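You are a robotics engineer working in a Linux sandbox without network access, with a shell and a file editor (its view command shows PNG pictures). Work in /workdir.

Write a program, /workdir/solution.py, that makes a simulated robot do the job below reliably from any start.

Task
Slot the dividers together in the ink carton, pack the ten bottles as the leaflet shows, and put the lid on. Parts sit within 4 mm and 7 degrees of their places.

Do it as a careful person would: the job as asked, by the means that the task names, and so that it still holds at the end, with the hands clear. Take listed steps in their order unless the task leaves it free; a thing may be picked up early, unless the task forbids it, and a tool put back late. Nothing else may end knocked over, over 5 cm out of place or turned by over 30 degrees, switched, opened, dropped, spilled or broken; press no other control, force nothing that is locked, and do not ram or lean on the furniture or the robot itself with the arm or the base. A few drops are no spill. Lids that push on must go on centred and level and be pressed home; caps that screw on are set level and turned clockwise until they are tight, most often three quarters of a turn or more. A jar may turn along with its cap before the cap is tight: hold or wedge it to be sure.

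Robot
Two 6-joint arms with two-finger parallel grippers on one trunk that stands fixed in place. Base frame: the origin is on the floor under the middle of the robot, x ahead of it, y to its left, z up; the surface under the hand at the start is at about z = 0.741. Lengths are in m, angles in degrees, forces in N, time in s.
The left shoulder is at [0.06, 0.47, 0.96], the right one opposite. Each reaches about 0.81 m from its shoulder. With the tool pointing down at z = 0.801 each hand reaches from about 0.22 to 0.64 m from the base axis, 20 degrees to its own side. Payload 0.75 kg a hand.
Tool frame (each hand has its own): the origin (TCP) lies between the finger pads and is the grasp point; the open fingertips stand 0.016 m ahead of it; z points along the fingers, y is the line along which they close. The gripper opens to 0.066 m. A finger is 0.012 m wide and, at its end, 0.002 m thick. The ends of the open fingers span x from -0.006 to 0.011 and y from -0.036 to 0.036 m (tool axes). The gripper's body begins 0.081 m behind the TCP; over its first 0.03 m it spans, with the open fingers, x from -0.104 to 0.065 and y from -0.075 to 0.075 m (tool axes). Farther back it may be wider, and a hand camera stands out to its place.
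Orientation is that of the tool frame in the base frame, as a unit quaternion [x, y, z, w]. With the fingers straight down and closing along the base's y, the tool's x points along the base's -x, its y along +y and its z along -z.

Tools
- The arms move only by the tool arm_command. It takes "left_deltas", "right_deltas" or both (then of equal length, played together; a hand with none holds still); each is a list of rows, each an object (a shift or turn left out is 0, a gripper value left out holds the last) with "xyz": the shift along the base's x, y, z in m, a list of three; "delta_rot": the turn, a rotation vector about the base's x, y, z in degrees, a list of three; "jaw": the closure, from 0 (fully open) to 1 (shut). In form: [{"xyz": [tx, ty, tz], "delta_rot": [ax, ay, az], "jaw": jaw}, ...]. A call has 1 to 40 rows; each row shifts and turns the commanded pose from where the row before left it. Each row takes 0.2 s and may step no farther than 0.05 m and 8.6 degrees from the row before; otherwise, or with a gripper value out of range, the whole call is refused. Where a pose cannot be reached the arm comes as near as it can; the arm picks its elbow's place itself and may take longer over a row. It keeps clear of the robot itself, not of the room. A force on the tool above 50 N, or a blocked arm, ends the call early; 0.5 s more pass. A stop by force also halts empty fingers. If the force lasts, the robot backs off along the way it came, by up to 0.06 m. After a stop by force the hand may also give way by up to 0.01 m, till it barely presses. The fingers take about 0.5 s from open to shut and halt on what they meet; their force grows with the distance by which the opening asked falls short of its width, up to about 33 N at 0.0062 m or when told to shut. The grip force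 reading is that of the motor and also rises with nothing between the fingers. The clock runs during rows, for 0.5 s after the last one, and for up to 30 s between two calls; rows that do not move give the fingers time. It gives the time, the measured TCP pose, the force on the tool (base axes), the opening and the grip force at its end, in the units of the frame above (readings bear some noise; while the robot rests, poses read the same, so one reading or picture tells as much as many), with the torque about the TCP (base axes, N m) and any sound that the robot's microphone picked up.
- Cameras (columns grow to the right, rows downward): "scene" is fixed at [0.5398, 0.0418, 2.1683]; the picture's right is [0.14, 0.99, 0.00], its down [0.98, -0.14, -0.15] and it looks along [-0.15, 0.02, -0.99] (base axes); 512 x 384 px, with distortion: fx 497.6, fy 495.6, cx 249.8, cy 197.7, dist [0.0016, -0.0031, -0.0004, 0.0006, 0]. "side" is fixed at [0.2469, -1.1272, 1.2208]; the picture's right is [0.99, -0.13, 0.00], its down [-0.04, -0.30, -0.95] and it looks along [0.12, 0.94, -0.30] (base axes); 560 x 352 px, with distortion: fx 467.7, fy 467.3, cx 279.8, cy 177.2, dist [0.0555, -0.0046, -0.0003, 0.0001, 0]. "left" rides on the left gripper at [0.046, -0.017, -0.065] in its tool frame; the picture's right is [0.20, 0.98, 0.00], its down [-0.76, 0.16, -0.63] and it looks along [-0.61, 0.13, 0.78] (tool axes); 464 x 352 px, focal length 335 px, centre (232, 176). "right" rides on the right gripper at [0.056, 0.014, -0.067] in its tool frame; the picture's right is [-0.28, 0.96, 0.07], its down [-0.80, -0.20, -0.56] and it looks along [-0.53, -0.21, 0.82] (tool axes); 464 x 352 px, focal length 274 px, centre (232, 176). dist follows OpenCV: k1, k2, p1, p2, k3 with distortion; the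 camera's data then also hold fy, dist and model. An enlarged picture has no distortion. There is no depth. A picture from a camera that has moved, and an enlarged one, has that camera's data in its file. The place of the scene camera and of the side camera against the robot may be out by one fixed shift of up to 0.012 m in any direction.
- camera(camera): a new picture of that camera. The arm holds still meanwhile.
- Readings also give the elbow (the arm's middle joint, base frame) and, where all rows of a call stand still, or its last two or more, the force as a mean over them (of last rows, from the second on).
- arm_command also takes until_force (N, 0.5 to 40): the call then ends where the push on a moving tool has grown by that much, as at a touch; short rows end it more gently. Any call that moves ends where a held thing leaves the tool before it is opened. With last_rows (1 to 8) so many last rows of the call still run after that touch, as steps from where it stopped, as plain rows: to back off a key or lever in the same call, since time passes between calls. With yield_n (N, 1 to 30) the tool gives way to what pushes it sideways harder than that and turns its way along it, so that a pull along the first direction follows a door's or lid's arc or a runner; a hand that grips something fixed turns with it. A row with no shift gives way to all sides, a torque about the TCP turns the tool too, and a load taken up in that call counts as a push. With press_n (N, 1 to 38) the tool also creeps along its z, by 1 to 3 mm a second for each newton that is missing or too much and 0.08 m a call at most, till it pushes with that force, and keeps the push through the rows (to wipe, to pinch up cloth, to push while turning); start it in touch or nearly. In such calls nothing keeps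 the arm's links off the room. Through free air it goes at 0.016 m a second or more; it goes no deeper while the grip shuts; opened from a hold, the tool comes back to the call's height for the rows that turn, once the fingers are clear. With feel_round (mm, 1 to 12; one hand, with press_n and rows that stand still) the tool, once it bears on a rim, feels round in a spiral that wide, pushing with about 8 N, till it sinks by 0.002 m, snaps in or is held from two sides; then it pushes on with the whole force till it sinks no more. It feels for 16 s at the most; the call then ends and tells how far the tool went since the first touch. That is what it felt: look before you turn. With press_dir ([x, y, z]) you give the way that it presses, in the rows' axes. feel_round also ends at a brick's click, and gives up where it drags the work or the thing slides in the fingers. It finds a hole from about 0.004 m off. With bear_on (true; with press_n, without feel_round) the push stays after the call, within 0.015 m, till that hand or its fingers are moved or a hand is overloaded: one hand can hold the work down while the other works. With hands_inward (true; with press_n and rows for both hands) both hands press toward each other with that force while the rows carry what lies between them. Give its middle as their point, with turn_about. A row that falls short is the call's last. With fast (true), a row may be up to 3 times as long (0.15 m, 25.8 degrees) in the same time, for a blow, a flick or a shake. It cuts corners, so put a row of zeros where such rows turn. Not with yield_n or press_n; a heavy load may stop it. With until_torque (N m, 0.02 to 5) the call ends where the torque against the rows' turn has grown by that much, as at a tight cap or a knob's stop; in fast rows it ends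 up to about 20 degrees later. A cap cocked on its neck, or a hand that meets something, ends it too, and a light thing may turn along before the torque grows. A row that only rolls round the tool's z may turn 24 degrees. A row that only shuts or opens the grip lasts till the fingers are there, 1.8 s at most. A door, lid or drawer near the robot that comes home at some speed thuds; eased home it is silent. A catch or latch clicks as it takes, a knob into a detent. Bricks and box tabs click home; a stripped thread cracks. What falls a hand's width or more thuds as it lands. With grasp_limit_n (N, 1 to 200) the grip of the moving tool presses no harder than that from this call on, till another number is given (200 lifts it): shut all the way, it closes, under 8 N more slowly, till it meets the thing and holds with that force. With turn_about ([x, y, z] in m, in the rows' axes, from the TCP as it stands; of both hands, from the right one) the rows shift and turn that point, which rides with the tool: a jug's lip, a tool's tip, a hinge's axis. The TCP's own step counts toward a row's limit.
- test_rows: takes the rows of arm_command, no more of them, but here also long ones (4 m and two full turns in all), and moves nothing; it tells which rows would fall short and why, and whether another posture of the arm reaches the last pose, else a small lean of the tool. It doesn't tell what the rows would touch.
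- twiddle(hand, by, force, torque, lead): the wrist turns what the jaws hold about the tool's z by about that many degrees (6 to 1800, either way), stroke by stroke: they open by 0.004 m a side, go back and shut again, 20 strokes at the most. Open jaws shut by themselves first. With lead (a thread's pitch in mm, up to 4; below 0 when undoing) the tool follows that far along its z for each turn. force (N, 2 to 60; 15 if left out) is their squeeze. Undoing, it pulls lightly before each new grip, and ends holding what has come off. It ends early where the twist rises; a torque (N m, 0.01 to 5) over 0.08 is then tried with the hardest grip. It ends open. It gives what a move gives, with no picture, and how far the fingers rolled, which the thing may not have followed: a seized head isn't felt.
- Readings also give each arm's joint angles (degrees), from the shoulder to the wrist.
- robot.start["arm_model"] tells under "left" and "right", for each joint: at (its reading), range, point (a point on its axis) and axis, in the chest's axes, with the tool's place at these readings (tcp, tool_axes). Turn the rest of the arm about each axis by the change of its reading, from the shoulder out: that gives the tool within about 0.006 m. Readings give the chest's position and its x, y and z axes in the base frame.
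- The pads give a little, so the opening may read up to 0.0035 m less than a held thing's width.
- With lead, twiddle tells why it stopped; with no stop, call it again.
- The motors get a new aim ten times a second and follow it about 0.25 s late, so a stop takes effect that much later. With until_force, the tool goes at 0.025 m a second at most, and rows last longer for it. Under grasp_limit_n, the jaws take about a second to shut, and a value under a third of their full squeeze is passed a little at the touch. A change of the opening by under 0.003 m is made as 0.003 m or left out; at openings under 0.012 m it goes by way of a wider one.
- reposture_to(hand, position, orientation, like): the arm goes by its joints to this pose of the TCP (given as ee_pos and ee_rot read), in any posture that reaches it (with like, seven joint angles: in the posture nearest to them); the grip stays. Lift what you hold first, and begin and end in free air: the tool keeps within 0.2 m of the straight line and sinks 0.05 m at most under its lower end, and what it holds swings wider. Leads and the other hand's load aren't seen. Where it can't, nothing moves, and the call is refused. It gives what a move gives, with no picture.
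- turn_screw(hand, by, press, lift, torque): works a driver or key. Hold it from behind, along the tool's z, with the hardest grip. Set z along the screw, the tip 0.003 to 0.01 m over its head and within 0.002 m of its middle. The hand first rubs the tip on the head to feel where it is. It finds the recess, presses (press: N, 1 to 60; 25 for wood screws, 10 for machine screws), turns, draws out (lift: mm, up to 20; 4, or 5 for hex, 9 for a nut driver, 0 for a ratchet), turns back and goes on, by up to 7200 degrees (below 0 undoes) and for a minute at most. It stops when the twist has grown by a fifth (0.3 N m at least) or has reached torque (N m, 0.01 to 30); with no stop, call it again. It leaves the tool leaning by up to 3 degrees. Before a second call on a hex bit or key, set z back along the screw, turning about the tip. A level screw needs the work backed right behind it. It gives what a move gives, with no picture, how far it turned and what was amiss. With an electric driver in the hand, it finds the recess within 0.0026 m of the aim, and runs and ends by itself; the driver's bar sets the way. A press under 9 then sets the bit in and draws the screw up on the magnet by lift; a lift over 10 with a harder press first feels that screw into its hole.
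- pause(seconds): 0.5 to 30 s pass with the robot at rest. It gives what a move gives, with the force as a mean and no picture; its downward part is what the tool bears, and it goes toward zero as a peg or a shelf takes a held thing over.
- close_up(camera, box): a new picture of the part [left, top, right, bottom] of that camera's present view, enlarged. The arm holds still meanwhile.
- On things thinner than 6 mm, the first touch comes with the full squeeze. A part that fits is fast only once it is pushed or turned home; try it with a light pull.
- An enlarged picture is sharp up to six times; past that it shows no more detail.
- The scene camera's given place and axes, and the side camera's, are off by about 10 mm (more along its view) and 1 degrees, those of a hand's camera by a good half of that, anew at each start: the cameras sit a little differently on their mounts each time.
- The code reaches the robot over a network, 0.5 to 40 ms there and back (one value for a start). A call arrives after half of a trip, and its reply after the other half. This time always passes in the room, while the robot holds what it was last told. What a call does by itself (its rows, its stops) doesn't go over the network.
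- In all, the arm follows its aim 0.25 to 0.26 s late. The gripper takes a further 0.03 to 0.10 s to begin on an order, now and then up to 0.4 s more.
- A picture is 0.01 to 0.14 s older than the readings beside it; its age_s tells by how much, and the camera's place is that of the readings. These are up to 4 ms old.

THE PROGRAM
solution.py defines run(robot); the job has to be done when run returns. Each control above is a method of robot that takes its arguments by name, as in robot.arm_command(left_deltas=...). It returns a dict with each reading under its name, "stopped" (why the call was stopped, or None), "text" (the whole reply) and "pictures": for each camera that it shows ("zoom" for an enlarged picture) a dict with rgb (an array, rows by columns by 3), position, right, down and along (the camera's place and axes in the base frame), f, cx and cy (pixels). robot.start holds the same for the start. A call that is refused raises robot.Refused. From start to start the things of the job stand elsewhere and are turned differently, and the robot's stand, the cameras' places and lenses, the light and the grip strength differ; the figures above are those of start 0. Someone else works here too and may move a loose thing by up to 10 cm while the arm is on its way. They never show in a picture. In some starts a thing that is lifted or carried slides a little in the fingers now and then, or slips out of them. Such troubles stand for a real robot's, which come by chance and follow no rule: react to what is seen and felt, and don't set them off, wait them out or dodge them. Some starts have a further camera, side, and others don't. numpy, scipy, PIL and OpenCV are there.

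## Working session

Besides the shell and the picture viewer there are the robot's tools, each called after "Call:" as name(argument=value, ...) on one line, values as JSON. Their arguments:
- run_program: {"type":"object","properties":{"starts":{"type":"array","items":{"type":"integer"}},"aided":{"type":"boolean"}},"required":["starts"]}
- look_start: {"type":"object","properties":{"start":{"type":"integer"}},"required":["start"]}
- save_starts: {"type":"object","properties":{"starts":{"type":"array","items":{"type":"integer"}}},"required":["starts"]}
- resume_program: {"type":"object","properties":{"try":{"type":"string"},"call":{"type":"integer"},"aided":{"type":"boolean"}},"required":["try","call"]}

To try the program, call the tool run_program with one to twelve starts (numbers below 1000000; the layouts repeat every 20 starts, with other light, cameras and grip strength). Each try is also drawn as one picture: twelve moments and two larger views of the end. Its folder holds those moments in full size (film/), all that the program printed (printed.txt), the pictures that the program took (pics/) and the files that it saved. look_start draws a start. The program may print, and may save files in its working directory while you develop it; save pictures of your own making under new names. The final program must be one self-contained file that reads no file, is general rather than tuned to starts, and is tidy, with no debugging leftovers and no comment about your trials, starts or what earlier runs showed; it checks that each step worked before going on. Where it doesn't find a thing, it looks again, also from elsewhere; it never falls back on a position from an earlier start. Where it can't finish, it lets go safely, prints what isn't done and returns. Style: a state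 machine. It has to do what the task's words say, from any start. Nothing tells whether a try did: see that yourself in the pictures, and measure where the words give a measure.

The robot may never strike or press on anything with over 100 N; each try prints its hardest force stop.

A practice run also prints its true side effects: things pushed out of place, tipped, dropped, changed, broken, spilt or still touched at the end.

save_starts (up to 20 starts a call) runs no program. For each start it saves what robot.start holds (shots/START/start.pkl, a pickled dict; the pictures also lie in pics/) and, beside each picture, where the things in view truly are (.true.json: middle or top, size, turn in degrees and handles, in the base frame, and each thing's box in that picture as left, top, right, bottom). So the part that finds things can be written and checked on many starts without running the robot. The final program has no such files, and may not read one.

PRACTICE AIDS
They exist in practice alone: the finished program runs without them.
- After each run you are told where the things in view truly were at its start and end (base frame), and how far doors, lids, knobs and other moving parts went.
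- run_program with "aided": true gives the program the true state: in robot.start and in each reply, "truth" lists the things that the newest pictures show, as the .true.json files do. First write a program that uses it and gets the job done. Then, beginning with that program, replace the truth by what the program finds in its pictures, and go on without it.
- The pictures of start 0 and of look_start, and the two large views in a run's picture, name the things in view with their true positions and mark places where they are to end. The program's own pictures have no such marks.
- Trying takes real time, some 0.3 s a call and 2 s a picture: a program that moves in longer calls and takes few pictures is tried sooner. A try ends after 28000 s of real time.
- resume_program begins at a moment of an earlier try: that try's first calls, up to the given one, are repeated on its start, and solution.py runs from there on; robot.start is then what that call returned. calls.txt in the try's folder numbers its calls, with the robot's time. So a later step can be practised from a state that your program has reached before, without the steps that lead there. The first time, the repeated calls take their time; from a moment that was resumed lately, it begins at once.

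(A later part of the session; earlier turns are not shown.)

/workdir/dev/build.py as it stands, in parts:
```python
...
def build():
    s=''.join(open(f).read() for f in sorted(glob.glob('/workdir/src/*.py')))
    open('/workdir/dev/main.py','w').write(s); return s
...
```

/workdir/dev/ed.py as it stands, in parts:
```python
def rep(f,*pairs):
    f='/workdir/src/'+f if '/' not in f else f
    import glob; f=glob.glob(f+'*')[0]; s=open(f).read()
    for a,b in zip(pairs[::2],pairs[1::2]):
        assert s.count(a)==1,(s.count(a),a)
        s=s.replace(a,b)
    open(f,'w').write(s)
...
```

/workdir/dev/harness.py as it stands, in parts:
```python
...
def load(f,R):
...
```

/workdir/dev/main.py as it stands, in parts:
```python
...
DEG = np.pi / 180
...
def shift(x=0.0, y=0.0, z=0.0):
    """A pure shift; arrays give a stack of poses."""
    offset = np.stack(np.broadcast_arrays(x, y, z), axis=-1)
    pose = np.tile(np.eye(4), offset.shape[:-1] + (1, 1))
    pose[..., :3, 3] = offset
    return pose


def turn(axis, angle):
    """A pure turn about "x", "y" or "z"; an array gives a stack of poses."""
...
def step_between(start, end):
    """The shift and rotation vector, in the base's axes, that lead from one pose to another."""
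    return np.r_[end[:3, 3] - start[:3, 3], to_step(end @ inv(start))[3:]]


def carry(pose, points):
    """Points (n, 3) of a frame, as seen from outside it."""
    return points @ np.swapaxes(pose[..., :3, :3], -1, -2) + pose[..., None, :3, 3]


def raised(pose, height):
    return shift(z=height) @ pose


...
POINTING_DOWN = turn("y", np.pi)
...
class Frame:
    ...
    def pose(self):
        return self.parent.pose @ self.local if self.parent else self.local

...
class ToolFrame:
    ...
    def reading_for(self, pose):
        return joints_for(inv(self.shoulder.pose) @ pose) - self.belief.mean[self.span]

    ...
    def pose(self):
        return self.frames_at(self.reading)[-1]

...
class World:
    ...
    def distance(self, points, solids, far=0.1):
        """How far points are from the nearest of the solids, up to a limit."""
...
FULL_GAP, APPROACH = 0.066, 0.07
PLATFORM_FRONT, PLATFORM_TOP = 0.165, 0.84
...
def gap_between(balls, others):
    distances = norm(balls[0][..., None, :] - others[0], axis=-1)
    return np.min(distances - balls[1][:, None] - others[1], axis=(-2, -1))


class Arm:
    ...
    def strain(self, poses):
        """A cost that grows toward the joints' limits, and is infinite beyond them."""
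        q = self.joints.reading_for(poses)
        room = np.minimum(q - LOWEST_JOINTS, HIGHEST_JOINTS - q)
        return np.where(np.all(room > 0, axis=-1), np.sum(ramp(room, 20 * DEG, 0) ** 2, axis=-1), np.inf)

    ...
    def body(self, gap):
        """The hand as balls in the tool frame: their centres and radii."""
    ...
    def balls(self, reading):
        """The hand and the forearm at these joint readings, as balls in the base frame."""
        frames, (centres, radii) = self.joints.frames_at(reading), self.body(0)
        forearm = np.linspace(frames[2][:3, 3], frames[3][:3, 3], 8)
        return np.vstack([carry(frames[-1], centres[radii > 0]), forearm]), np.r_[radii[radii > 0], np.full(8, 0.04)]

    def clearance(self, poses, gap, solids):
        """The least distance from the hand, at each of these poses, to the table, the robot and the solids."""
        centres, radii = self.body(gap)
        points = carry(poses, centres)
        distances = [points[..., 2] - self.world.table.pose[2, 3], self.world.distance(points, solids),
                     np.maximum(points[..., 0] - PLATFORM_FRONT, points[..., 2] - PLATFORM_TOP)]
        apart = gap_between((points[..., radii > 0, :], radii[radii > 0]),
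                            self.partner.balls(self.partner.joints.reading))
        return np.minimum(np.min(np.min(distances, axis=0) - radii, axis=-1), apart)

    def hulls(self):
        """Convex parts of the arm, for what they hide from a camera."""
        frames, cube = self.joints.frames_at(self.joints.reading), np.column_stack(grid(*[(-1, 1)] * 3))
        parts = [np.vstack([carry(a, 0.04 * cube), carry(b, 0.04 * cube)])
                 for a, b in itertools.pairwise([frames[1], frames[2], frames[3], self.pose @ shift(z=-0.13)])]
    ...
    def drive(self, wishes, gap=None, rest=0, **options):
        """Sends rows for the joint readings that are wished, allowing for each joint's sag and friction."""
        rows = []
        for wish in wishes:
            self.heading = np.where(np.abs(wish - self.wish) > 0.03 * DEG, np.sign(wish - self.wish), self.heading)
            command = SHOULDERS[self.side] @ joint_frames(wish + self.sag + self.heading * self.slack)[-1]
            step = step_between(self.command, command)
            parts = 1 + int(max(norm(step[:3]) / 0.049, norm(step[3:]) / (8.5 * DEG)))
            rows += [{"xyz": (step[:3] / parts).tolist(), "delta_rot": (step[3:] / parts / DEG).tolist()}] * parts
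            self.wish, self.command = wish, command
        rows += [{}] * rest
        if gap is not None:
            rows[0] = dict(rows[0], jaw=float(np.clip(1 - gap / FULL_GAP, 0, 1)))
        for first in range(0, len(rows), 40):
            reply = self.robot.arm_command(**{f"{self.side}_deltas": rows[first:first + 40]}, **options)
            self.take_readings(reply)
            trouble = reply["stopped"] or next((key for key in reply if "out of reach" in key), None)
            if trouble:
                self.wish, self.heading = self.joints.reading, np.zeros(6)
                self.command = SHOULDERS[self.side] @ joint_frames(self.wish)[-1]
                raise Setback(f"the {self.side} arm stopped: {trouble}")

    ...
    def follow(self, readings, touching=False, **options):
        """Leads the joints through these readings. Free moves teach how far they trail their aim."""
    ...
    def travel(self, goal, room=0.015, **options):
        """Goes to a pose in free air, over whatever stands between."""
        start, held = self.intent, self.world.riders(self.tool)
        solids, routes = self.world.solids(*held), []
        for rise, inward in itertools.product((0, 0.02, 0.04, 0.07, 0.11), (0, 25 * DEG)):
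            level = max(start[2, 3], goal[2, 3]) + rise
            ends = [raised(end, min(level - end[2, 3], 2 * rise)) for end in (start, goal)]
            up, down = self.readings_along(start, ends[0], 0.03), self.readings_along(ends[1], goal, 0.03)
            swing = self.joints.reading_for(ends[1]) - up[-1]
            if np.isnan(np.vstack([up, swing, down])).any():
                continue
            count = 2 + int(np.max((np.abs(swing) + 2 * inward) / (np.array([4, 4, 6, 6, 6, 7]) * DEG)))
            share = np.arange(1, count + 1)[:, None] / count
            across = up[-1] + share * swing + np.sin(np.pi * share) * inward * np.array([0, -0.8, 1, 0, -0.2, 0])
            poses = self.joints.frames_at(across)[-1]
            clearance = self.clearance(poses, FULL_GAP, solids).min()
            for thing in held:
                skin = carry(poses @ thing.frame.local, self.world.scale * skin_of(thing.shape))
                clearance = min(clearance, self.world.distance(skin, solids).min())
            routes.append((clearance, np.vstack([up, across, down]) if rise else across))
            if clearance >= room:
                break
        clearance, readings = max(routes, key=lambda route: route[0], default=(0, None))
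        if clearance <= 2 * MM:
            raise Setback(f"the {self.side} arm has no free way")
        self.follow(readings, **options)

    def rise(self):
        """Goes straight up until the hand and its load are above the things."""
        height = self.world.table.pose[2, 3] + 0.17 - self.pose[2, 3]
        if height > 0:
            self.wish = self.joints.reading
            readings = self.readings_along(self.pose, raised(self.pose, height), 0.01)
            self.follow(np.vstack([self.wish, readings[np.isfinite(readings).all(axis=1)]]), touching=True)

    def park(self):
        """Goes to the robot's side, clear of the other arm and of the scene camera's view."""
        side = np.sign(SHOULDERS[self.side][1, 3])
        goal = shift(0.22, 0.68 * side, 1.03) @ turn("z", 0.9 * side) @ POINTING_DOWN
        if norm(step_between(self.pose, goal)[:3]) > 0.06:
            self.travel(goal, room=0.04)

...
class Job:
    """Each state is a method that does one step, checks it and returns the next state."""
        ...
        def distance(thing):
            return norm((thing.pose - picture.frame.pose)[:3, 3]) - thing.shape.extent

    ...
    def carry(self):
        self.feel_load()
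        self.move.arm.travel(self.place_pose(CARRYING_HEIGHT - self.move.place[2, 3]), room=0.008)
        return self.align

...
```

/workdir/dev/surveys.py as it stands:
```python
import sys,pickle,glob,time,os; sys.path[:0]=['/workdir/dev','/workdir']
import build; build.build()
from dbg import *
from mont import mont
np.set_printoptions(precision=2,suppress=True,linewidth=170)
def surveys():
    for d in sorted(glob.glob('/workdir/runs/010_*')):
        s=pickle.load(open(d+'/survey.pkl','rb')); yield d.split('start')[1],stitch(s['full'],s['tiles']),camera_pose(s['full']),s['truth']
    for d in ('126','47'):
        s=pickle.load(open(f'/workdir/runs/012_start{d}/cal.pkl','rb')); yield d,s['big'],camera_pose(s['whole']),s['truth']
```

```bash
cd /workdir && export OMP_NUM_THREADS=1 && cat dev/sum.py dev/ed.py dev/dbg.py dev/t_detect.py dev/tr.py; python3 dev/sum.py 020; ls runs/020_start102 runs/020_start102/film; tail -30 runs/020_start102/log.txt | cut -c1-220
```

```text
import glob,sys,re,collections
for d in sorted(sum([glob.glob('/workdir/runs/'+a+'*') for a in sys.argv[1:]],[])):
    L=open(d+'/log.txt').read().split('\n'); print('==',d.split('/')[-1],[l for l in L if l[:1].isdigit()][-1][:40]); out=[]; cur=None
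    for l in L:
        m=re.match(r'(\d+) t\d+ CHOOSE\w*>(inspect|steady) (\w)\w+ (\w+).* cost (\S+) .*-> (\w+)',l)
        if m and not (out and out[-1].startswith(m[1]+':')): out.append('%s:%s.%s%s'%(m[1],m[3],m[4][:4],'~' if m[6]=='table' else ''))
        elif out:
            if 'BACK_OFF' in l: out[-1]+='b'.upper()
            if 'STAND_UP>stand' in l: out[-1]+='S'
            if 'Setback' in l: out[-1]+='!'
    print(' '.join(out)); F=collections.defaultdict(list)
    for l in L:
        if 'FAIL' in l: F[' '.join(l.split(' q')[0].split()[2:])].append(int(l.split()[1]))
    print('  fails',{k:v[:6]+([len(v)*-1] if len(v)>6 else []) for k,v in F.items()})
def rep(f,*pairs):
    f='/workdir/src/'+f if '/' not in f else f
    import glob; f=glob.glob(f+'*')[0]; s=open(f).read()
    for a,b in zip(pairs[::2],pairs[1::2]):
        assert s.count(a)==1,(s.count(a),a)
        s=s.replace(a,b)
    open(f,'w').write(s)
def between(f,a,b,new):
    import glob; f=glob.glob('/workdir/src/'+f+'*')[0]; s=open(f).read()
    i=s.index(a); j=s.index(b,i) if b else len(s)
    open(f,'w').write(s[:i]+new+s[j:])
import sys; sys.path[:0]=['/workdir/dev','/workdir']
import main
from main import *
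def overlay(w,p,things=None,k=2,crop=None):
    im=cv2.resize(p.rgb.clip(0,255).astype('u1')[...,::-1].copy(),None,fx=k,fy=k,interpolation=cv2.INTER_CUBIC)
    for c in cv2.findContours(p.clear,cv2.RETR_LIST,cv2.CHAIN_APPROX_SIMPLE)[0]: cv2.polylines(im,[(c*k).astype('i4')],True,(255,0,255))
    allp=[]
    for t in things or [t for t in w.things if t.found and t.shape is not LEAFLET]:
        o=Outline(p,t.shape,t.pose,w.scale,w.solids(t))
        if not len(o.pixels): continue
        off,st=p.edges_across(o.pixels,o.normals,o.signs,5); f,s=closest_edges(off,st,np.zeros(len(off)),2*np.hypot(.35,.15e-3*o.per_metre))
        for q,g in zip(o.pixels,s):
            u,v=((q+.5)*k).astype(int); im[max(v,0):v+1,max(u,0):u+1]=(0,255,0) if g>0.35 else (255,255,0) if g>0.12 else (255,0,255)
        allp.append(o.pixels)
    if crop and allp:
        a=np.vstack(allp)*k; lo=np.maximum(a.min(0)-crop,0).astype(int); hi=(a.max(0)+crop).astype(int); im=im[lo[1]:hi[1],lo[0]:hi[0]]
    return im
def compare(w,truth,rigid=True):
    A=[];B=[];N=[]
    for t in w.things:
        c=[u for u in truth if u['name'].split()[-1]==t.name.split()[-1] and ('divider' not in t.name or u['name']==t.name)]
        if not t.found or not c: continue
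        h={'carton':CARTON_SIZE[2],'divider':CARD_HEIGHT,'bottle':BOTTLE_HEIGHT}[t.name.split()[-1]]
        p=(t.pose@w.sized(z=h/2))[:3,3]; u=min(c,key=lambda u:norm(u['centre']-p)); A.append(p);B.append(u['centre']);N.append(t.name)
    A=np.array(A);B=np.array(B)
    if rigid:
        R=Rotation.align_vectors(B-B.mean(0),A-A.mean(0))[0]; A=R.apply(A-A.mean(0))+B.mean(0)
    return N,(A-B)*1000
from surveys import *
to=World.try_out; log=[]
def t2(s,p,t,pose,*a):
    m=to(s,p,t,pose,*a); r=p.resemblance(t.shape,pose@stretch(s.scale)) if t.shape.probes else 0
    q=m or s.match(p,t); log.append((t.shape,r,q.quality if q else 0,inv(p.frame.pose)@(q.pose if q else pose))); return m
World.try_out=t2
for n,big,C,truth in surveys():
    w=World(); log.clear()
    t=time.time(); p=Picture(big,Frame(w.belief,None,C,spread(12,12,20,1,1,1))); w.search(p)
    N,E=compare(w,truth); good={}; bad=[]
    for sh,r,q,P in log:
        c=[t for t in w.things if t.found and t.shape is sh and norm((inv(p.frame.pose)@t.pose)[:3,3]/(inv(p.frame.pose)@t.pose)[2,3]-P[:3,3]/P[2,3])<.008]
        if c: good[c[0]]=max(good.get(c[0],(0,0)),(round(float(q),2),round(float(r),2)))
        else: bad.append((round(float(q),2),round(float(r),2),[k for k,v in {**BOTTLES,**vars(main)}.items() if v is sh][0]))
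    print(n,'%.1fs'%(time.time()-t),[t.name for t in w.things if not t.found],'err',norm(E,axis=1).max().round(1),w.read_leaflet(p),'minq',min((v,t.name) for t,v in good.items()),'minr',min((v[1],t.name) for t,v in good.items() if v[1]),'false',max(bad))
import pickle,sys,glob
d=glob.glob('/workdir/runs/'+sys.argv[1]+'*')[0]; a,b=int(sys.argv[2]),int(sys.argv[3]); names=sys.argv[4:]
f=open(d+'/replies.pkl','rb'); s=pickle.load(f); n=0; last=None
if s['time']>0: n=int(sorted(glob.glob(d+'/ck/*'))[0].split('/')[-1][:3])
while True:
    try: name,kw,r=pickle.load(f)
    except EOFError: break
    n+=1
    if a<=n<=b:
        x=[(u['name'][:8],[round(c*1000) for c in u['centre']],u.get('tilt')) for u in r.get('truth',[]) if any(k in u['name'] for k in names)]
        extra={k:v for k,v in r.items() if 'sound' in k}
        if x!=last or extra: print(n,x,extra or '')
        last=x
== 020_start102 459 t647 GIVE_UP>report 
43:l.blac~ 64:l.cart~ 84:l.long 111:l.shor 136:l.shor 164:l.shor 188:l.shor 214:l.red 238:l.red 265:r.red 297:r.red 325:r.blac 352:l.blac~!!!!
  fails {}
== 020_start103 519 t679 FINISH>report 
42:l.cart~ 63:l.longS 106:l.shor 131:l.shor 156:l.shor 182:l.shor 207:l.blue 231:l.blue 258:r.blue 289:r.blue 317:r.blac 343:r.blac 371:r.red 405:r.red 437:r.red 468:r.red 492:l.lid
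  fails {}
== 020_start113 350 t522 GIVE_UP>report 
140:r.blac~ 160:r.cart~ 180:l.longSS 223:l.shor 267:l.shor~ 289:l.shor 316:l.shor 342:l.shor!!!!
  fails {}
runs/020_start102:
calls.txt
ck
film
film.png
log.txt
ov
pics
printed.txt
replies.pkl
solution.py

runs/020_start102/film:
00_0s.png
01_29s.png
02_60s.png
03_107s.png
04_139s.png
05_174s.png
06_217s.png
07_270s.png
08_335s.png
09_436s.png
10_541s.png
11_647s.png
      mv 418 r [355.6 -492.9 988.2] off [-2.8 -2.5 1.6 0.2 -0.1 -0.4] lead [0.3 -1.2 1.7 -0.5 -1.9 0.8] +-++-- gap 65.8 F [10.6 -0.4 3.9]
      mv 420 r [212.5 -398.5 1009.2] off [4.1 -2.6 1.1 0 -0.9 0] lead [1.5 -1.3 1.8 -0.6 -0.8 2] +-+-+- gap 65.8 F [8.1 1.8 4]
      mv 422 r [238.9 -187.8 1006.2] off [-5.3 -1.8 -1.9 -0.5 0.6 -0.1] lead [1 0.1 0.5 -0.7 -1.7 1.6] ++---+ gap 65.8 F [-4.4 -8.8 -4]
      mv 424 r [399.7 -242.8 960.5] off [-2.2 3.9 1.7 0.4 0.2 0.7] lead [0.4 0.2 1.4 -1.5 -2 2.4] -+++-- gap 65.8 F [1.3 2.7 5.9]
      mv 426 r [583.6 -263.7 952.3] off [-1.6 0.8 -6.5 -0.4 0.4 -0.4] lead [0.1 -0.2 0.3 -0.9 -1.2 1.4] -+--++ gap 65.8 F [-15.5 -5 -3]
PRINT 427 Setback: not found: black bottle.
427 t608 RECOVER>survey 
      mv 428 r [223.3 -682.4 1032.5] off [3.3 -2.4 2.5 -0.5 0 -0.2] lead [-0.4 -1.7 1.8 -0.3 -1.3 0.5] --+++- gap 65.8 F [5.6 -7.3 2]
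    see 438 carton q0.80 n693 [0 0 0 0 0 0] sd [0.2 0.1 0.6 0 0 0.1] 
    see 438 lid q0.95 n584 [0 0 0 0 0 0] sd [0.3 0.2 0.6 0 0 0.1] 
    see 438 rack q0.89 n319 [0 0 0 0 0 0] sd [0.2 0.2 0.6 0 0 0.1] 
    see 438 blue bottle q0.89 n205 [0 0 0 0 0 0.1] sd [0.1 0.1 0.6 0 0 30] 
    see 438 blue bottle q0.90 n203 [0 0 0 0 0 0] sd [0.1 0.2 0.6 0 0 30] 
    see 438 blue bottle q0.96 n118 [0 0 0 0 0 0] sd [0.1 0.1 0.6 0 0 30] 
    see 438 blue bottle q0.97 n100 [0 0 0 0 0 0] sd [0.1 0.1 0.6 0 0 30] 
438 t613 SURVEY>seek missing ['black bottle'] ['red', 'black', 'blue']
      mv 439 l [358.4 495.5 987.3] off [-0.1 5.1 0.7 0.4 0.4 0.6] lead [0.1 -0.9 0.8 -0.2 -0.6 0.7] --++-+ gap 36 F [10 1.6 2.7]
      mv 441 l [209.8 394.7 1010.9] off [1.5 -1.1 2.9 -0.6 -0.5 -0.4] lead [-0.3 -0.7 1.2 0 0 -0.2] --+-++ gap 36 F [7.4 -2.1 3.7]
      mv 443 l [243.2 188.2 1002.9] off [-1 2.2 -5.1 0.4 0.1 0.2] lead [-0.3 0.2 -0.4 0.1 0.1 -0.2] -+-+-- gap 36 F [-4.8 9.1 -3]
      mv 445 l [400.9 244.2 960.1] off [-1 -2.6 1.4 -0.2 0.1 0] lead [0.2 0.3 0.4 -0.1 -0.1 0.2] +++--- gap 36 F [0 -1.3 5.7]
      mv 447 l [584.7 263.5 953.7] off [-0.5 -1 -5 0.4 0.4 0] lead [0.4 -0.2 -0.2 -0.4 0.4 0.4] ++--+- gap 36 F [-15.3 5.7 -2.7]
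      mv 449 l [221.6 676.9 1032] off [1.6 -3.1 2 -0.2 0 -0.5] lead [1.1 -0.5 0.6 -0.4 -0.2 0.6] +-+-+- gap 36 F [7.2 7.4 2.1]
      mv 450 r [356.5 -492.4 988.7] off [-1.9 -2 2.1 0 -0.1 0] lead [0.4 -1.1 1.7 -0.6 -2 1.1] +-++-- gap 65.8 F [8.7 -2.1 1.9]
      mv 452 r [212.1 -399.2 1009.2] off [3.7 -3.3 1.1 0 -0.8 -0.7] lead [1.7 -1 1.8 -0.7 -1 1.8] +-+-+- gap 65.8 F [8.6 2.2 3.2]
      mv 454 r [237.7 -186.8 1005] off [-6.6 -0.8 -3 -0.4 0.4 0.3] lead [0.8 0.2 0.2 -0.7 -1.5 1.5] ++---+ gap 65.8 F [-4.8 -8.5 -3]
      mv 456 r [399.8 -242.7 963.2] off [-2 4 4.4 0 0.3 0.8] lead [0.2 0.4 1.7 -0.9 -2.7 1.9] -+++-- gap 65.8 F [1.9 1.3 6.2]
      mv 458 r [586.2 -264.3 951.3] off [1 0.2 -7.5 -0.1 0.1 -0.4] lead [0.1 -0.3 0.6 -0.8 -1.4 1.4] -+--++ gap 65.8 F [-14.2 -4 -2.7]
PRINT 459 Setback: not found: black bottle.
459 t647 GIVE_UP>report 
PRINT 459 Not done, not in place: black bottle, blue bottle, blue bottle, blue bottle, blue bottle, lid.
```

```bash
cd /workdir && export OMP_NUM_THREADS=1 && grep -n "^352 \|^35[0-9] \|^36[0-9] \|mv 35[3-9]\|mv 36[0-4]\|PRINT 36" runs/020_start102/log.txt | cut -c1-220; sed -n 358,364p runs/020_start102/calls.txt | cut -c1-400; python3 dev/tr.py 020_start102 350 375 black; ls runs/020_start102/pics | tail -3; python3 - <<'E'
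import pickle
f=open('/workdir/runs/020_start102/replies.pkl','rb'); s=pickle.load(f); n=0
while n<362:
    name,kw,r=pickle.load(f); n+=1
print(kw.keys(), len(kw['left_deltas'])); print(r['text'][:1500])
E
```

```text
568:351 t505 RELEASE>verify 
579:352 t505 VERIFY>choose est [-0.3 -0.1 1.7 0.1 -0.4 0] true-est [-2 0.3 -1.5] tilt 0
580:352 t505 CHOOSE>inspect left black bottle cost 0.1 at [320.6 249.9] -> table [345 275 -30] q [-34.4 13 121.9 -1.6 37.6 -2.1] tilt 5
581:      mv 353 r [218.8 -677.1 1039.9] off [-1.2 2.9 9.9 -1.7 -1.3 0.5] lead [-0.4 -0.7 1.4 -0.3 -1.4 0.3] --+-++ gap 65.8 F [5.5 -8.1 3.4]
582:      mv 354 l [310.7 257.3 889.7] off [-6.8 4.7 -6.3 0.6 0.7 0] lead [-0.5 1.1 0.4 0.7 -1.6 -0.8] -+++-+ gap 66 F [2.6 -1.1 4.9]
584:355 t520 INSPECT>grasp 
585:      mv 356 l [317.3 251.6 871.4] off [-1.3 0.6 0.3 0.2 0.2 -0.3] lead [-0.2 1.3 0.3 0.7 -1.9 -1] ++++-+ gap 36 F [0.4 -1.7 4.2]
586:      mv 357 l [320.6 249 854.8] off [0.7 -1 1.5 -0.2 -0.2 0.1] lead [-0.2 1.4 0.5 0.8 -1.9 -1.2] ++++-- gap 36 F [2.6 -2.1 4.9]
587:      mv 358 l [321 248.5 831.5] off [-0.3 -0.3 0.2 -0.2 -0.1 0] lead [-0.2 1.5 0.3 0.9 -1.7 -1.2] ++++-- gap 36 F [2.2 -1.9 4.9]
588:      mv 359 l [320.9 248.7 825.8] off [-0.7 0.3 -0.5 -0.1 0 -0.1] lead [-0.2 1.6 0.1 0.9 -1.4 -1.4] ++++-- gap 36 F [1.5 -2.6 6.7]
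589:      mv 360 l [320.9 248.7 825.6] off [0 0 -0.2 0 0 0.2] lead [-0.2 1.5 0.1 0.9 -1.4 -1.2] ++++-- gap 21.8 F [-1.5 -0.8 5.9]
590:      mv 361 l [323.4 247.6 855] off [2.4 -1.1 4.2 -0.2 -0.4 0.3] lead [-0.2 -1.1 -0.1 0.8 -1.5 -1] +--++- gap 21.8 F [-1.5 0.8 -9.1]
591:PRINT 362 Setback: the left arm stopped: stopped in row 4 (left hand): the held thing left the tool; the commanded pose is now the measured one.
592:      mv 363 l [329.3 246.8 939.3] off [2.9 -1.2 0.4 -0.1 -1.1 0.8] lead [0 0.1 -0.3 0 -0.3 0.1] 000000 gap 36 F [-1.3 1.8 0.4]
593:363 t529 RECOVER>survey 
594:      mv 364 l [224.9 684 1038] off [4.9 4 8 2.6 -1.1 0.6] lead [0.7 -0.6 0.5 -0.1 0.2 0.4] +-0-+0 gap 36 F [7.4 7.2 3.4]
358 522.9 s arm_command
359 523.8 s arm_command
360 524.9 s arm_command
361 526.2 s arm_command
362 528.1 s arm_command
363 529.0 s arm_command
364 534.4 s arm_command
350 [] 
505_zoom.png
506_zoom.json
506_zoom.png
dict_keys(['left_deltas']) 4
time: 528.1
left_ee_pos: [0.3358, 0.2345, 0.9413]
left_ee_rot: [0.35, 0.934, -0.035, 0.062]
left_force: [0.6, -0.1, 0.3]
left_torque: [-0.02, -0.03, -0.03]
left_finger_gap: 0.0
left_grasp_force: 22.4
left_joint angles: [39.7, 0.1, 0.0, 113.7, 1.7, 58.2, -2.3]
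left_elbow: [0.106, 0.432, 1.2599]
right_ee_pos: [0.2172, -0.6821, 1.0376]
right_ee_rot: [0.423, 0.906, 0.004, 0.014]
right_force: [-1.4, 2.8, -4.2]
right_torque: [-0.31, -0.15, -0.01]
right_finger_gap: 0.0658
right_grasp_force: 0.0
right_joint angles: [-54.4, -18.5, 0.0, 113.5, 1.2, 83.9, -4.5]
right_elbow: [0.0369, -0.438, 1.2629]
left joints allow a turn about the tool's z of: [170.0, -170.0]
chest position: [0.0, -0.0001, 0.9599]
chest axes: [[1.0, 0.0, 0.0], [0.0, 1.0, 0.0], [0.0, 0.0, 1.0]]
stopped in row 4 (left hand): the held thing left the tool; the commanded pose is now the measured one
```

View /workdir/runs/020_start102/film.png

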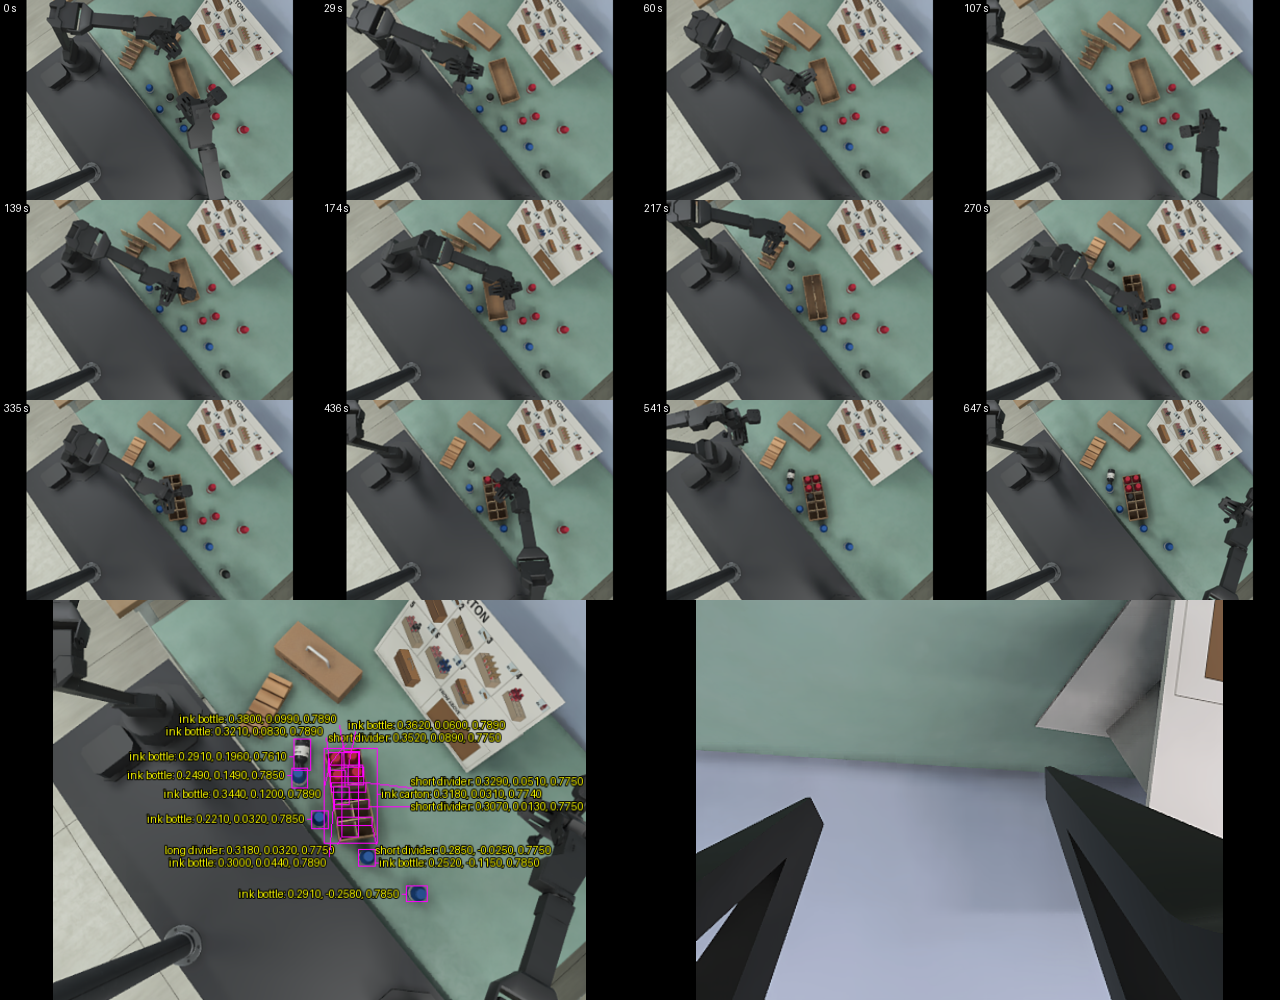

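```bash
cd /workdir && export OMP_NUM_THREADS=1 && tail -22 runs/020_start113/log.txt | cut -c1-220; python3 - <<'E'
import pickle
f=open('/workdir/runs/020_start113/replies.pkl','rb'); s=pickle.load(f); n=0
print(s['arm_model']['left'] if 'arm_model' in s else s.keys())
while n<350:
    name,kw,r=pickle.load(f); n+=1
    if n>=346 and name=='arm_command': print(n,[ [round(x*1000,1) for x in d.get('xyz',[])] for d in kw['left_deltas']], r['left_ee_pos'], r['left_joint angles'], r['text'].split('chest axes')[1].split('\n')[1:])
E
grep CHOOSE runs/020_start113/log.txt | cut -c1-200
```

```text
      mv 340 l [298.7 67.2 832] off [-1.1 0.6 -3.9 0.2 0.3 -0.3] lead [-0.2 -1.6 -0.5 0.2 -0.3 -0.1] ----++ gap 15.9 F [-1.1 0.7 -7.3]
      mv 341 l [299.2 66.8 872.7] off [0.1 -0.6 0.7 -0.1 -0.2 0] lead [0.1 -1.5 -0.5 0 -0.2 0.1] +---++ gap 65.7 F [-0.3 1.6 -6.8]
341 t513 RELEASE>verify 
    see 342 carton q0.92 n322 [-0.4 -0.4 0 0 0 0.2] sd [0.2 0.1 0.2 0.1 0.1 0.1] 
    see 342 long divider q0.86 n285 [0.4 0.2 0 0.1 0 0] sd [0.1 0.4 0.3 0.4 0.2 0.1] 
    see 342 short divider q0.96 n144 [0 -0.3 0 -1.3 0 0] sd [0.6 0.5 0.6 0.4 0.4 0.2] 
    see 342 short divider q0.95 n59 [-0.1 0.1 0.1 -0.6 0 -0.1] sd [1 0.7 0.8 0.7 0.5 0.3] 
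    see 342 short divider q0.98 n102 [0 -0.6 0.6 -0.1 -0.2 -0.7] sd [0.8 0.4 0.9 0.4 0.6 0.1] 
342 t513 VERIFY>choose est [0.6 0 0.6 0.2 -0.1 -0.7] true-est [-0.5 0.3 -0.5] tilt 0
342 t513 CHOOSE>inspect left short divider cost 2.5 at [212.6 332.9] -> seat [21.9 0 90] q [-66.2 36 87 8 52.1 -54.3] tilt 10
      mv 343 l [208.2 300.5 889.5] off [1.2 -2.1 10.2 -0.1 -0.9 -0.2] lead [0.7 -0.1 1.2 -0.3 -2.6 0.4] +-++-- gap 65.7 F [5 -8.1 -1.5]
    see 344 rack q0.87 n117 [0.3 0.7 0.1 0 0 0.2] sd [0.2 0.1 0.3 0.1 0.1 0.1] 
    see 344 short divider q0.95 n173 [-0.4 0.1 0.1 0.4 0 -0.1] sd [0.4 0.2 0.4 0.3 0.2 0.1] 
344 t517 INSPECT>grasp 
      mv 345 l [206.4 308 857.4] off [-1.5 1.5 2.7 -0.3 -0.3 0.1] lead [0.9 2 0.7 -0.4 -2.8 0.7] ++++-- gap 15.9 F [-0.2 -1.5 4.4]
      mv 346 l [209.6 308.4 836.6] off [1.1 -1.2 -0.3 -0.4 -0.1 0.1] lead [0.7 1.9 0.8 -0.3 -2.4 0.6] ++++-- gap 15.9 F [0.4 -1.6 5.5]
PRINT 347 Setback: the left arm stopped: left hand out of reach, approached as far as the arm can.
PRINT 348 Setback: the left arm stopped: left hand out of reach, approached as far as the arm can.
PRINT 349 Setback: the left arm stopped: left hand out of reach, approached as far as the arm can.
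PRINT 350 Setback: the left arm stopped: left hand out of reach, approached as far as the arm can.
350 t522 GIVE_UP>report 
PRINT 350 Not done, not in place: short divider, black bottle, black bottle, red bottle, blue bottle, blue bottle, red bottle, red bottle, blue bottle, red bottle, blue bottle, lid.
{'at': [53.19, 23.46, 0.0, 73.77, -0.01, 83.51, 53.1], 'range': [[-175.0, 175.0], [-104.0, 70.0], [0.0, 0.0], [2.0, 178.0], [-175.0, 175.0], [-105.0, 126.0], [-175.0, 175.0]], 'point': [[0.06, 0.47, -0.0481], [0.06, 0.47, 0.0], [0.06, 0.47, 0.0], [0.1643, 0.3306, 0.2515], [0.2832, 0.1718, 0.2263], [0.3426, 0.0924, 0.2137], [0.3418, 0.0935, 0.1089]], 'axis': [[0.0, 0.0, -1.0], [0.8006, 0.5992, 0.0], [0.0, 0.0, 0.0], [0.8006, 0.5992, 0.0], [-0.5944, 0.7942, 0.126], [0.8006, 0.5992, 0.0001], [0.0077, -0.0105, 0.9999]], 'slides': [False, False, False, False, False, False, False], 'tcp': [0.3412, 0.0945, 0.014], 'tool_axes': [[-1.0, 0.0006, 0.0069], [0.0007, 0.9999, 0.0105], [-0.0069, 0.0105, -0.9999]]}
346 [[0.6, 0.8, -6.7], [0.6, 0.8, -6.7], [0.6, 0.8, -6.7]] [0.1999, 0.3082, 0.8374] [54.5, -2.9, 0.0, 142.4, -7.6, 48.3, 137.4] []
347 [[-0.2, 1.9, -7.0], [-0.2, 1.9, -7.0], [-0.2, 1.9, -7.0]] [0.1995, 0.3114, 0.8287] [54.2, -1.4, 0.0, 143.2, -8.1, 46.4, 137.5] []
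348 [[1.4, -1.0, -5.7], [2.1, -3.6, 13.8], [-0.2, -0.1, 9.1], [-0.2, -0.1, 9.1], [-0.2, -0.1, 9.1], [-0.1, -0.1, 9.1], [-0.1, -0.1, 9.1], [-0.1, -0.1, 9.1], [-0.1, -0.1, 9.1], [-0.1, -0.1, 9.1], [-0.1, -0.1, 9.1]] [0.1995, 0.3117, 0.8286] [54.2, -1.4, 0.0, 143.2, -8.1, 46.4, 137.5] []
349 [[1.4, -1.0, -5.7], [2.1, -3.6, 13.8], [-0.2, -0.1, 9.1], [-0.2, -0.1, 9.1], [-0.2, -0.1, 9.1], [-0.1, -0.1, 9.1], [-0.1, -0.1, 9.1], [-0.1, -0.1, 9.1], [-0.1, -0.1, 9.1], [-0.1, -0.1, 9.1], [-0.1, -0.1, 9.1]] [0.1995, 0.3117, 0.8286] [54.2, -1.4, 0.0, 143.2, -8.1, 46.4, 137.5] []
350 [[1.4, -1.0, -5.7], [2.1, -3.6, 13.8], [-0.2, -0.1, 9.1], [-0.2, -0.1, 9.1], [-0.2, -0.1, 9.1], [-0.1, -0.1, 9.1], [-0.1, -0.1, 9.1], [-0.1, -0.1, 9.1], [-0.1, -0.1, 9.1], [-0.1, -0.1, 9.1], [-0.1, -0.1, 9.1]] [0.1995, 0.3117, 0.8286] [54.2, -1.4, 0.0, 143.2, -8.1, 46.4, 137.5] []
140 t250 CHOOSE>inspect right black bottle cost 0.2 at [273.2 -5.3] -> table [270 -150 60] q [57.3 13.3 120.9 0.7 36 -3.3] tilt 10
160 t280 CHOOSE>inspect right carton cost 0.4 at [400.8 39] -> table [310 40 -105] q [68.5 44.2 71.3 1.3 54.7 -7.2] tilt 10
180 t305 CHOOSE>inspect left long divider cost 11.7 at [345.4 305.2] -> seat [0 0 180] q [-46.4 32.8 105.6 -67.3 38.3 -66] tilt 40
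223 t358 CHOOSE>choose_first_short 
223 t358 CHOOSE_FIRST_SHORT>steady left short divider cost 1.9 at [240.2 327.4] -> seat [-65.8 0 90] q [-58.6 26.4 105.1 8.4 42.7 -48.5] tilt 10
267 t418 CHOOSE>inspect left short divider cost 0.6 at [315.2 311.9] -> table [445 175 -30] q [-37.7 34.4 90.5 -2.1 56.1 -5.3] tilt 0
289 t454 CHOOSE>inspect left short divider cost 0.5 at [444.5 173.3] -> seat [65.8 0 90] q [-69.3 42.2 75.3 7.6 58 -56.4] tilt 10
316 t481 CHOOSE>inspect left short divider cost 1.3 at [281.3 318.5] -> seat [-21.9 0 90] q [-59.4 34.5 89.3 -2.1 57.2 -41.4] tilt 0
342 t513 CHOOSE>inspect left short divider cost 2.5 at [212.6 332.9] -> seat [21.9 0 90] q [-66.2 36 87 8 52.1 -54.3] tilt 10
```

```bash
cd /workdir/dev && export OMP_NUM_THREADS=1 && cat build.py && python3 - <<'E'
from ed import *
rep('50','''        distances = [points[..., 2] - self.world.table.pose[2, 3], self.world.distance(points, solids),
                     np.maximum(points[..., 0] - PLATFORM_FRONT, points[..., 2] - PLATFORM_TOP)]
        apart = gap_between((points[..., radii > 0, :], radii[radii > 0]),
                            self.partner.balls(self.partner.joints.reading))
        return np.minimum(np.min(np.min(distances, axis=0) - radii, axis=-1), apart)
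''','''        distances = [points[..., 2] - self.world.table.pose[2, 3], self.world.distance(points, solids),
                     np.maximum(points[..., 0] - PLATFORM_FRONT, points[..., 2] - PLATFORM_TOP)]
        return np.min(np.min(distances, axis=0) - radii, axis=-1)

    def elbow_room(self, poses, solids):
        """The open hand's clearance, also from the other arm as that stands now."""
        centres, radii = self.body(FULL_GAP)
        apart = gap_between((carry(poses, centres), radii), self.partner.balls(self.partner.joints.reading))
        return np.minimum(self.clearance(poses, FULL_GAP, solids), apart)
''','clearance = self.clearance(poses, FULL_GAP, solids).min()','clearance = self.elbow_room(poses, solids).min()',
'''            self.follow(np.vstack([self.wish, readings[np.isfinite(readings).all(axis=1)]]), touching=True)
''','''            readings = readings[np.isfinite(readings).all(axis=1)]
            if len(readings):
                self.follow(readings, touching=True)
''')
E
cat > launch.sh <<'E'
#!/bin/bash
cd /workdir && python3 dev/build.py && mkdir -p frozen && rm -f frozen/*.py && cp dev/main.py dev/harness.py dev/dbg.py frozen/ && { [ -f dev/hooks.py ] && cp dev/hooks.py frozen/; true; }
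sed -i "s#/workdir/dev#/workdir/frozen#g" frozen/*.py
echo "import sys; sys.path.insert(0,'/workdir/frozen'); from harness import run" > solution.py
E
chmod +x launch.sh
cat > /workdir/solution.py <<'E'
import sys; sys.path.insert(0,'/workdir/dev')
from main import *
def run(robot):
    job=Job(robot); arm=job.arms[0]; job.arms[1].park()
    seen=set()
    for y in (0.31,0.45,0.1):
      for yaw in (0,80,-80,140):
        x0=0.3
        P=shift(x0,y,0.9)@turn('z',yaw*DEG)@POINTING_DOWN
        if not np.isfinite(arm.strain(P)): continue
        out=[]
        for z in (0.86,0.82,0.78):
            st=step_between(arm.command,raised(P,z-0.9))
            rows=[{'xyz':st[:3].tolist(),'delta_rot':(st[3:]/DEG).tolist()}]+[{'xyz':[-0.005,0,0]}]*35
            r=robot.test_rows(left_deltas=rows)
            print(y,yaw,z,r['text'][:230].replace('\n',' | '))
E
python3 build.py
```

```text
import glob
def build():
    s=''.join(open(f).read() for f in sorted(glob.glob('/workdir/src/*.py')))
    open('/workdir/dev/main.py','w').write(s); return s
if __name__=='__main__': print(len(build().split('\n')),'lines')
1822 lines
```

Call:
run_program(starts=[113], aided=true)

```text
start 113: the program ran to its end; ended at 4 s after 34 calls; force stops 0; side effects: none; picture: runs/021_start113/film.png
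truly, at the start (base frame, m): ink carton middle [0.392, 0.036, 0.78], turned -97.0 degrees; long divider middle [0.337, 0.302, 0.785], turned 78.0 degrees; short divider middle [0.197, 0.332, 0.785], turned 78.0 degrees; short divider middle [0.232, 0.325, 0.785], turned 78.0 degrees; short divider middle [0.267, 0.317, 0.785], turned 78.0 degrees; short divider middle [0.302, 0.31, 0.785], turned 78.0 degrees; ink bottle middle [0.351, -0.208, 0.791], turned 98.0 degrees; ink bottle middle [0.366, -0.4, 0.791], turned -11.0 degrees; ink bottle middle [0.54, -0.043, 0.791], turned -41.0 degrees; ink bottle middle [0.436, -0.159, 0.791], turned 4.0 degrees; ink bottle middle [0.463, -0.324, 0.791], turned 136.0 degrees; ink bottle middle [0.287, -0.267, 0.791], turned -45.0 degrees; ink bottle middle [0.407, -0.246, 0.791], turned -79.0 degrees; ink bottle middle [0.264, -0.008, 0.791], turned 32.0 degrees; ink bottle middle [0.455, -0.556, 0.791], turned 171.0 degrees; ink bottle middle [0.532, -0.204, 0.791], turned -142.0 degrees
truly, at the end (base frame, m): ink carton middle [0.392, 0.036, 0.78], turned -97.0 degrees; long divider middle [0.337, 0.302, 0.785], turned 78.0 degrees; short divider middle [0.197, 0.332, 0.785], turned 78.0 degrees; short divider middle [0.232, 0.325, 0.785], turned 78.0 degrees; short divider middle [0.267, 0.317, 0.785], turned 78.0 degrees; short divider middle [0.302, 0.31, 0.785], turned 78.0 degrees; ink bottle middle [0.351, -0.208, 0.791], turned 98.0 degrees; ink bottle middle [0.366, -0.4, 0.791], turned -11.0 degrees; ink bottle middle [0.54, -0.043, 0.791], turned -41.0 degrees; ink bottle middle [0.436, -0.159, 0.791], turned 4.0 degrees; ink bottle middle [0.463, -0.324, 0.791], turned 136.0 degrees; ink bottle middle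 [0.287, -0.267, 0.791], turned -45.0 degrees; ink bottle middle [0.407, -0.246, 0.791], turned -79.0 degrees; ink bottle middle [0.264, -0.008, 0.791], turned 32.0 degrees; ink bottle middle [0.455, -0.556, 0.791], turned 171.0 degrees; ink bottle middle [0.532, -0.204, 0.791], turned -142.0 degrees
 left hand would fall short: row 11, 12, 13, 14, 15, 16, 17, 18, 19, 20, 21, 22, 23, 24, 25, 26, 27, 28, 29, 30, 31, 32, 33, 34, 35, 36 (row 11: the arm would meet the robot's body; short by 0.006 m and 0.0 degrees; no clear postur
0.1 0 0.86 every row is in reach
0.1 0 0.82 left hand would fall short: row 24, 25, 26, 27, 28, 29, 30, 31, 32, 33, 34, 35, 36 (row 24: the arm would meet the robot's body; short by 0.004 m and 0.0 degrees; no clear posture reaches the last pose from here)
0.1 0 0.78 left hand would fall short: row 21, 22, 23, 24, 25, 26, 27, 28, 29, 30, 31, 32, 33, 34, 35, 36 (row 21: the arm would meet the robot's body; short by 0.004 m and 0.0 degrees; no clear posture reaches the last pose from here)
0.1 80 0.86 every row is in reach
0.1 80 0.82 left hand would fall short: row 18, 19, 20, 21, 22, 23, 24, 25, 26, 27, 28, 29, 30, 31, 32, 33, 34, 35, 36 (row 18: the arm would meet the robot's body; short by 0.007 m and 0.0 degrees; no clear posture reaches the last pose from
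0.1 80 0.78 left hand would fall short: row 14, 15, 16, 17, 18, 19, 20, 21, 22, 23, 24, 25, 26, 27, 28, 29, 30, 31, 32, 33, 34, 35, 36 (row 14: the arm would meet the robot's body; short by 0.005 m and 0.0 degrees; no clear posture reaches th
0.1 -80 0.86 every row is in reach
0.1 -80 0.82 left hand would fall short: row 18, 19, 20, 21, 22, 23, 24, 25, 26, 27, 28, 29, 30, 31, 32, 33, 34, 35, 36 (row 18: the arm would meet the robot's body; short by 0.007 m and 0.0 degrees; no clear posture reaches the last pose from
0.1 -80 0.78 left hand would fall short: row 14, 15, 16, 17, 18, 19, 20, 21, 22, 23, 24, 25, 26, 27, 28, 29, 30, 31, 32, 33, 34, 35, 36 (row 14: the arm would meet the robot's body; short by 0.004 m and 0.0 degrees; no clear posture reaches th
0.1 140 0.86 left hand would fall short: row 1, 2, 3, 4, 5, 6, 7, 8, 9, 10, 11, 12, 13, 14, 15, 16, 17, 18, 19, 20, 21, 22, 23, 24, 25, 26, 27, 28, 29, 30, 31, 32, 33, 34, 35, 36 (row 1: joint 6 at its end (1 is at the shoulder); short by 0.01
0.1 140 0.82 left hand would fall short: row 1, 2, 3, 4, 5, 6, 7, 8, 9, 10, 11, 12, 13, 14, 15, 16, 17, 18, 19, 20, 21, 22, 23, 24, 25, 26, 27, 28, 29, 30, 31, 32, 33, 34, 35, 36 (row 1: joint 6 at its end (1 is at the shoulder); short by 0.02
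0.1 140 0.78 left hand would fall short: row 1, 2, 3, 4, 5, 6, 7, 8, 9, 10, 11, 12, 13, 14, 15, 16, 17, 18, 19, 20, 21, 22, 23, 24, 25, 26, 27, 28, 29, 30, 31, 32, 33, 34, 35, 36 (row 1: joint 6 at its end (1 is at the shoulder); short by 0.02
```

```bash
cd /workdir && cat > /workdir/solution.py <<'E'
import sys,re,pickle; sys.path.insert(0,'/workdir/dev')
from main import *
def run(robot):
    job=Job(robot); arm=job.arms[0]; job.arms[1].park()
    arm.travel(shift(0.35,0.3,0.95)@turn('z',-0.5)@POINTING_DOWN,gap=0.02)
    out=[]; rng=np.random.default_rng(1)
    while len(out)<330:
        P=shift(0.32,rng.uniform(0.0,0.6),rng.uniform(0.77,0.9))@turn('z',rng.uniform(-np.pi,np.pi))@turn('y',rng.uniform(-40,40)*DEG)@POINTING_DOWN
        if not np.isfinite(arm.strain(P)): continue
        st=step_between(arm.command,P)
        if abs(arm.joints.reading_for(P)[5])>2.6: continue
        rows=[{'xyz':st[:3].tolist(),'delta_rot':(st[3:]/DEG).tolist()}]+[{'xyz':[-0.005,0,0]}]*39
        out.append((P,robot.test_rows(left_deltas=rows)['text']))
    pickle.dump((out,arm.camera.nominal),open('tr.pkl','wb'))
E
```

```text
(no output)
```

Call:
run_program(starts=[113], aided=true)

```text
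start 113: the program ran to its end; ended at 12 s after 332 calls; force stops 0; side effects: none; picture: runs/022_start113/film.png
truly, at the start (base frame, m): ink carton middle [0.392, 0.036, 0.78], turned -97.0 degrees; long divider middle [0.337, 0.302, 0.785], turned 78.0 degrees; short divider middle [0.197, 0.332, 0.785], turned 78.0 degrees; short divider middle [0.232, 0.325, 0.785], turned 78.0 degrees; short divider middle [0.267, 0.317, 0.785], turned 78.0 degrees; short divider middle [0.302, 0.31, 0.785], turned 78.0 degrees; ink bottle middle [0.351, -0.208, 0.791], turned 98.0 degrees; ink bottle middle [0.366, -0.4, 0.791], turned -11.0 degrees; ink bottle middle [0.54, -0.043, 0.791], turned -41.0 degrees; ink bottle middle [0.436, -0.159, 0.791], turned 4.0 degrees; ink bottle middle [0.463, -0.324, 0.791], turned 136.0 degrees; ink bottle middle [0.287, -0.267, 0.791], turned -45.0 degrees; ink bottle middle [0.407, -0.246, 0.791], turned -79.0 degrees; ink bottle middle [0.264, -0.008, 0.791], turned 32.0 degrees; ink bottle middle [0.455, -0.556, 0.791], turned 171.0 degrees; ink bottle middle [0.532, -0.204, 0.791], turned -142.0 degrees
truly, at the end (base frame, m): ink carton middle [0.392, 0.036, 0.78], turned -97.0 degrees; long divider middle [0.337, 0.302, 0.785], turned 78.0 degrees; short divider middle [0.197, 0.332, 0.785], turned 78.0 degrees; short divider middle [0.232, 0.325, 0.785], turned 78.0 degrees; short divider middle [0.267, 0.317, 0.785], turned 78.0 degrees; short divider middle [0.302, 0.31, 0.785], turned 78.0 degrees; ink bottle middle [0.351, -0.208, 0.791], turned 98.0 degrees; ink bottle middle [0.366, -0.4, 0.791], turned -11.0 degrees; ink bottle middle [0.54, -0.043, 0.791], turned -41.0 degrees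; ink bottle middle [0.436, -0.159, 0.791], turned 4.0 degrees; ink bottle middle [0.463, -0.324, 0.791], turned 136.0 degrees; ink bottle middle [0.287, -0.267, 0.791], turned -45.0 degrees; ink bottle middle [0.407, -0.246, 0.791], turned -79.0 degrees; ink bottle middle [0.264, -0.008, 0.791], turned 32.0 degrees; ink bottle middle [0.455, -0.556, 0.791], turned 171.0 degrees; ink bottle middle [0.532, -0.204, 0.791], turned -142.0 degrees
```

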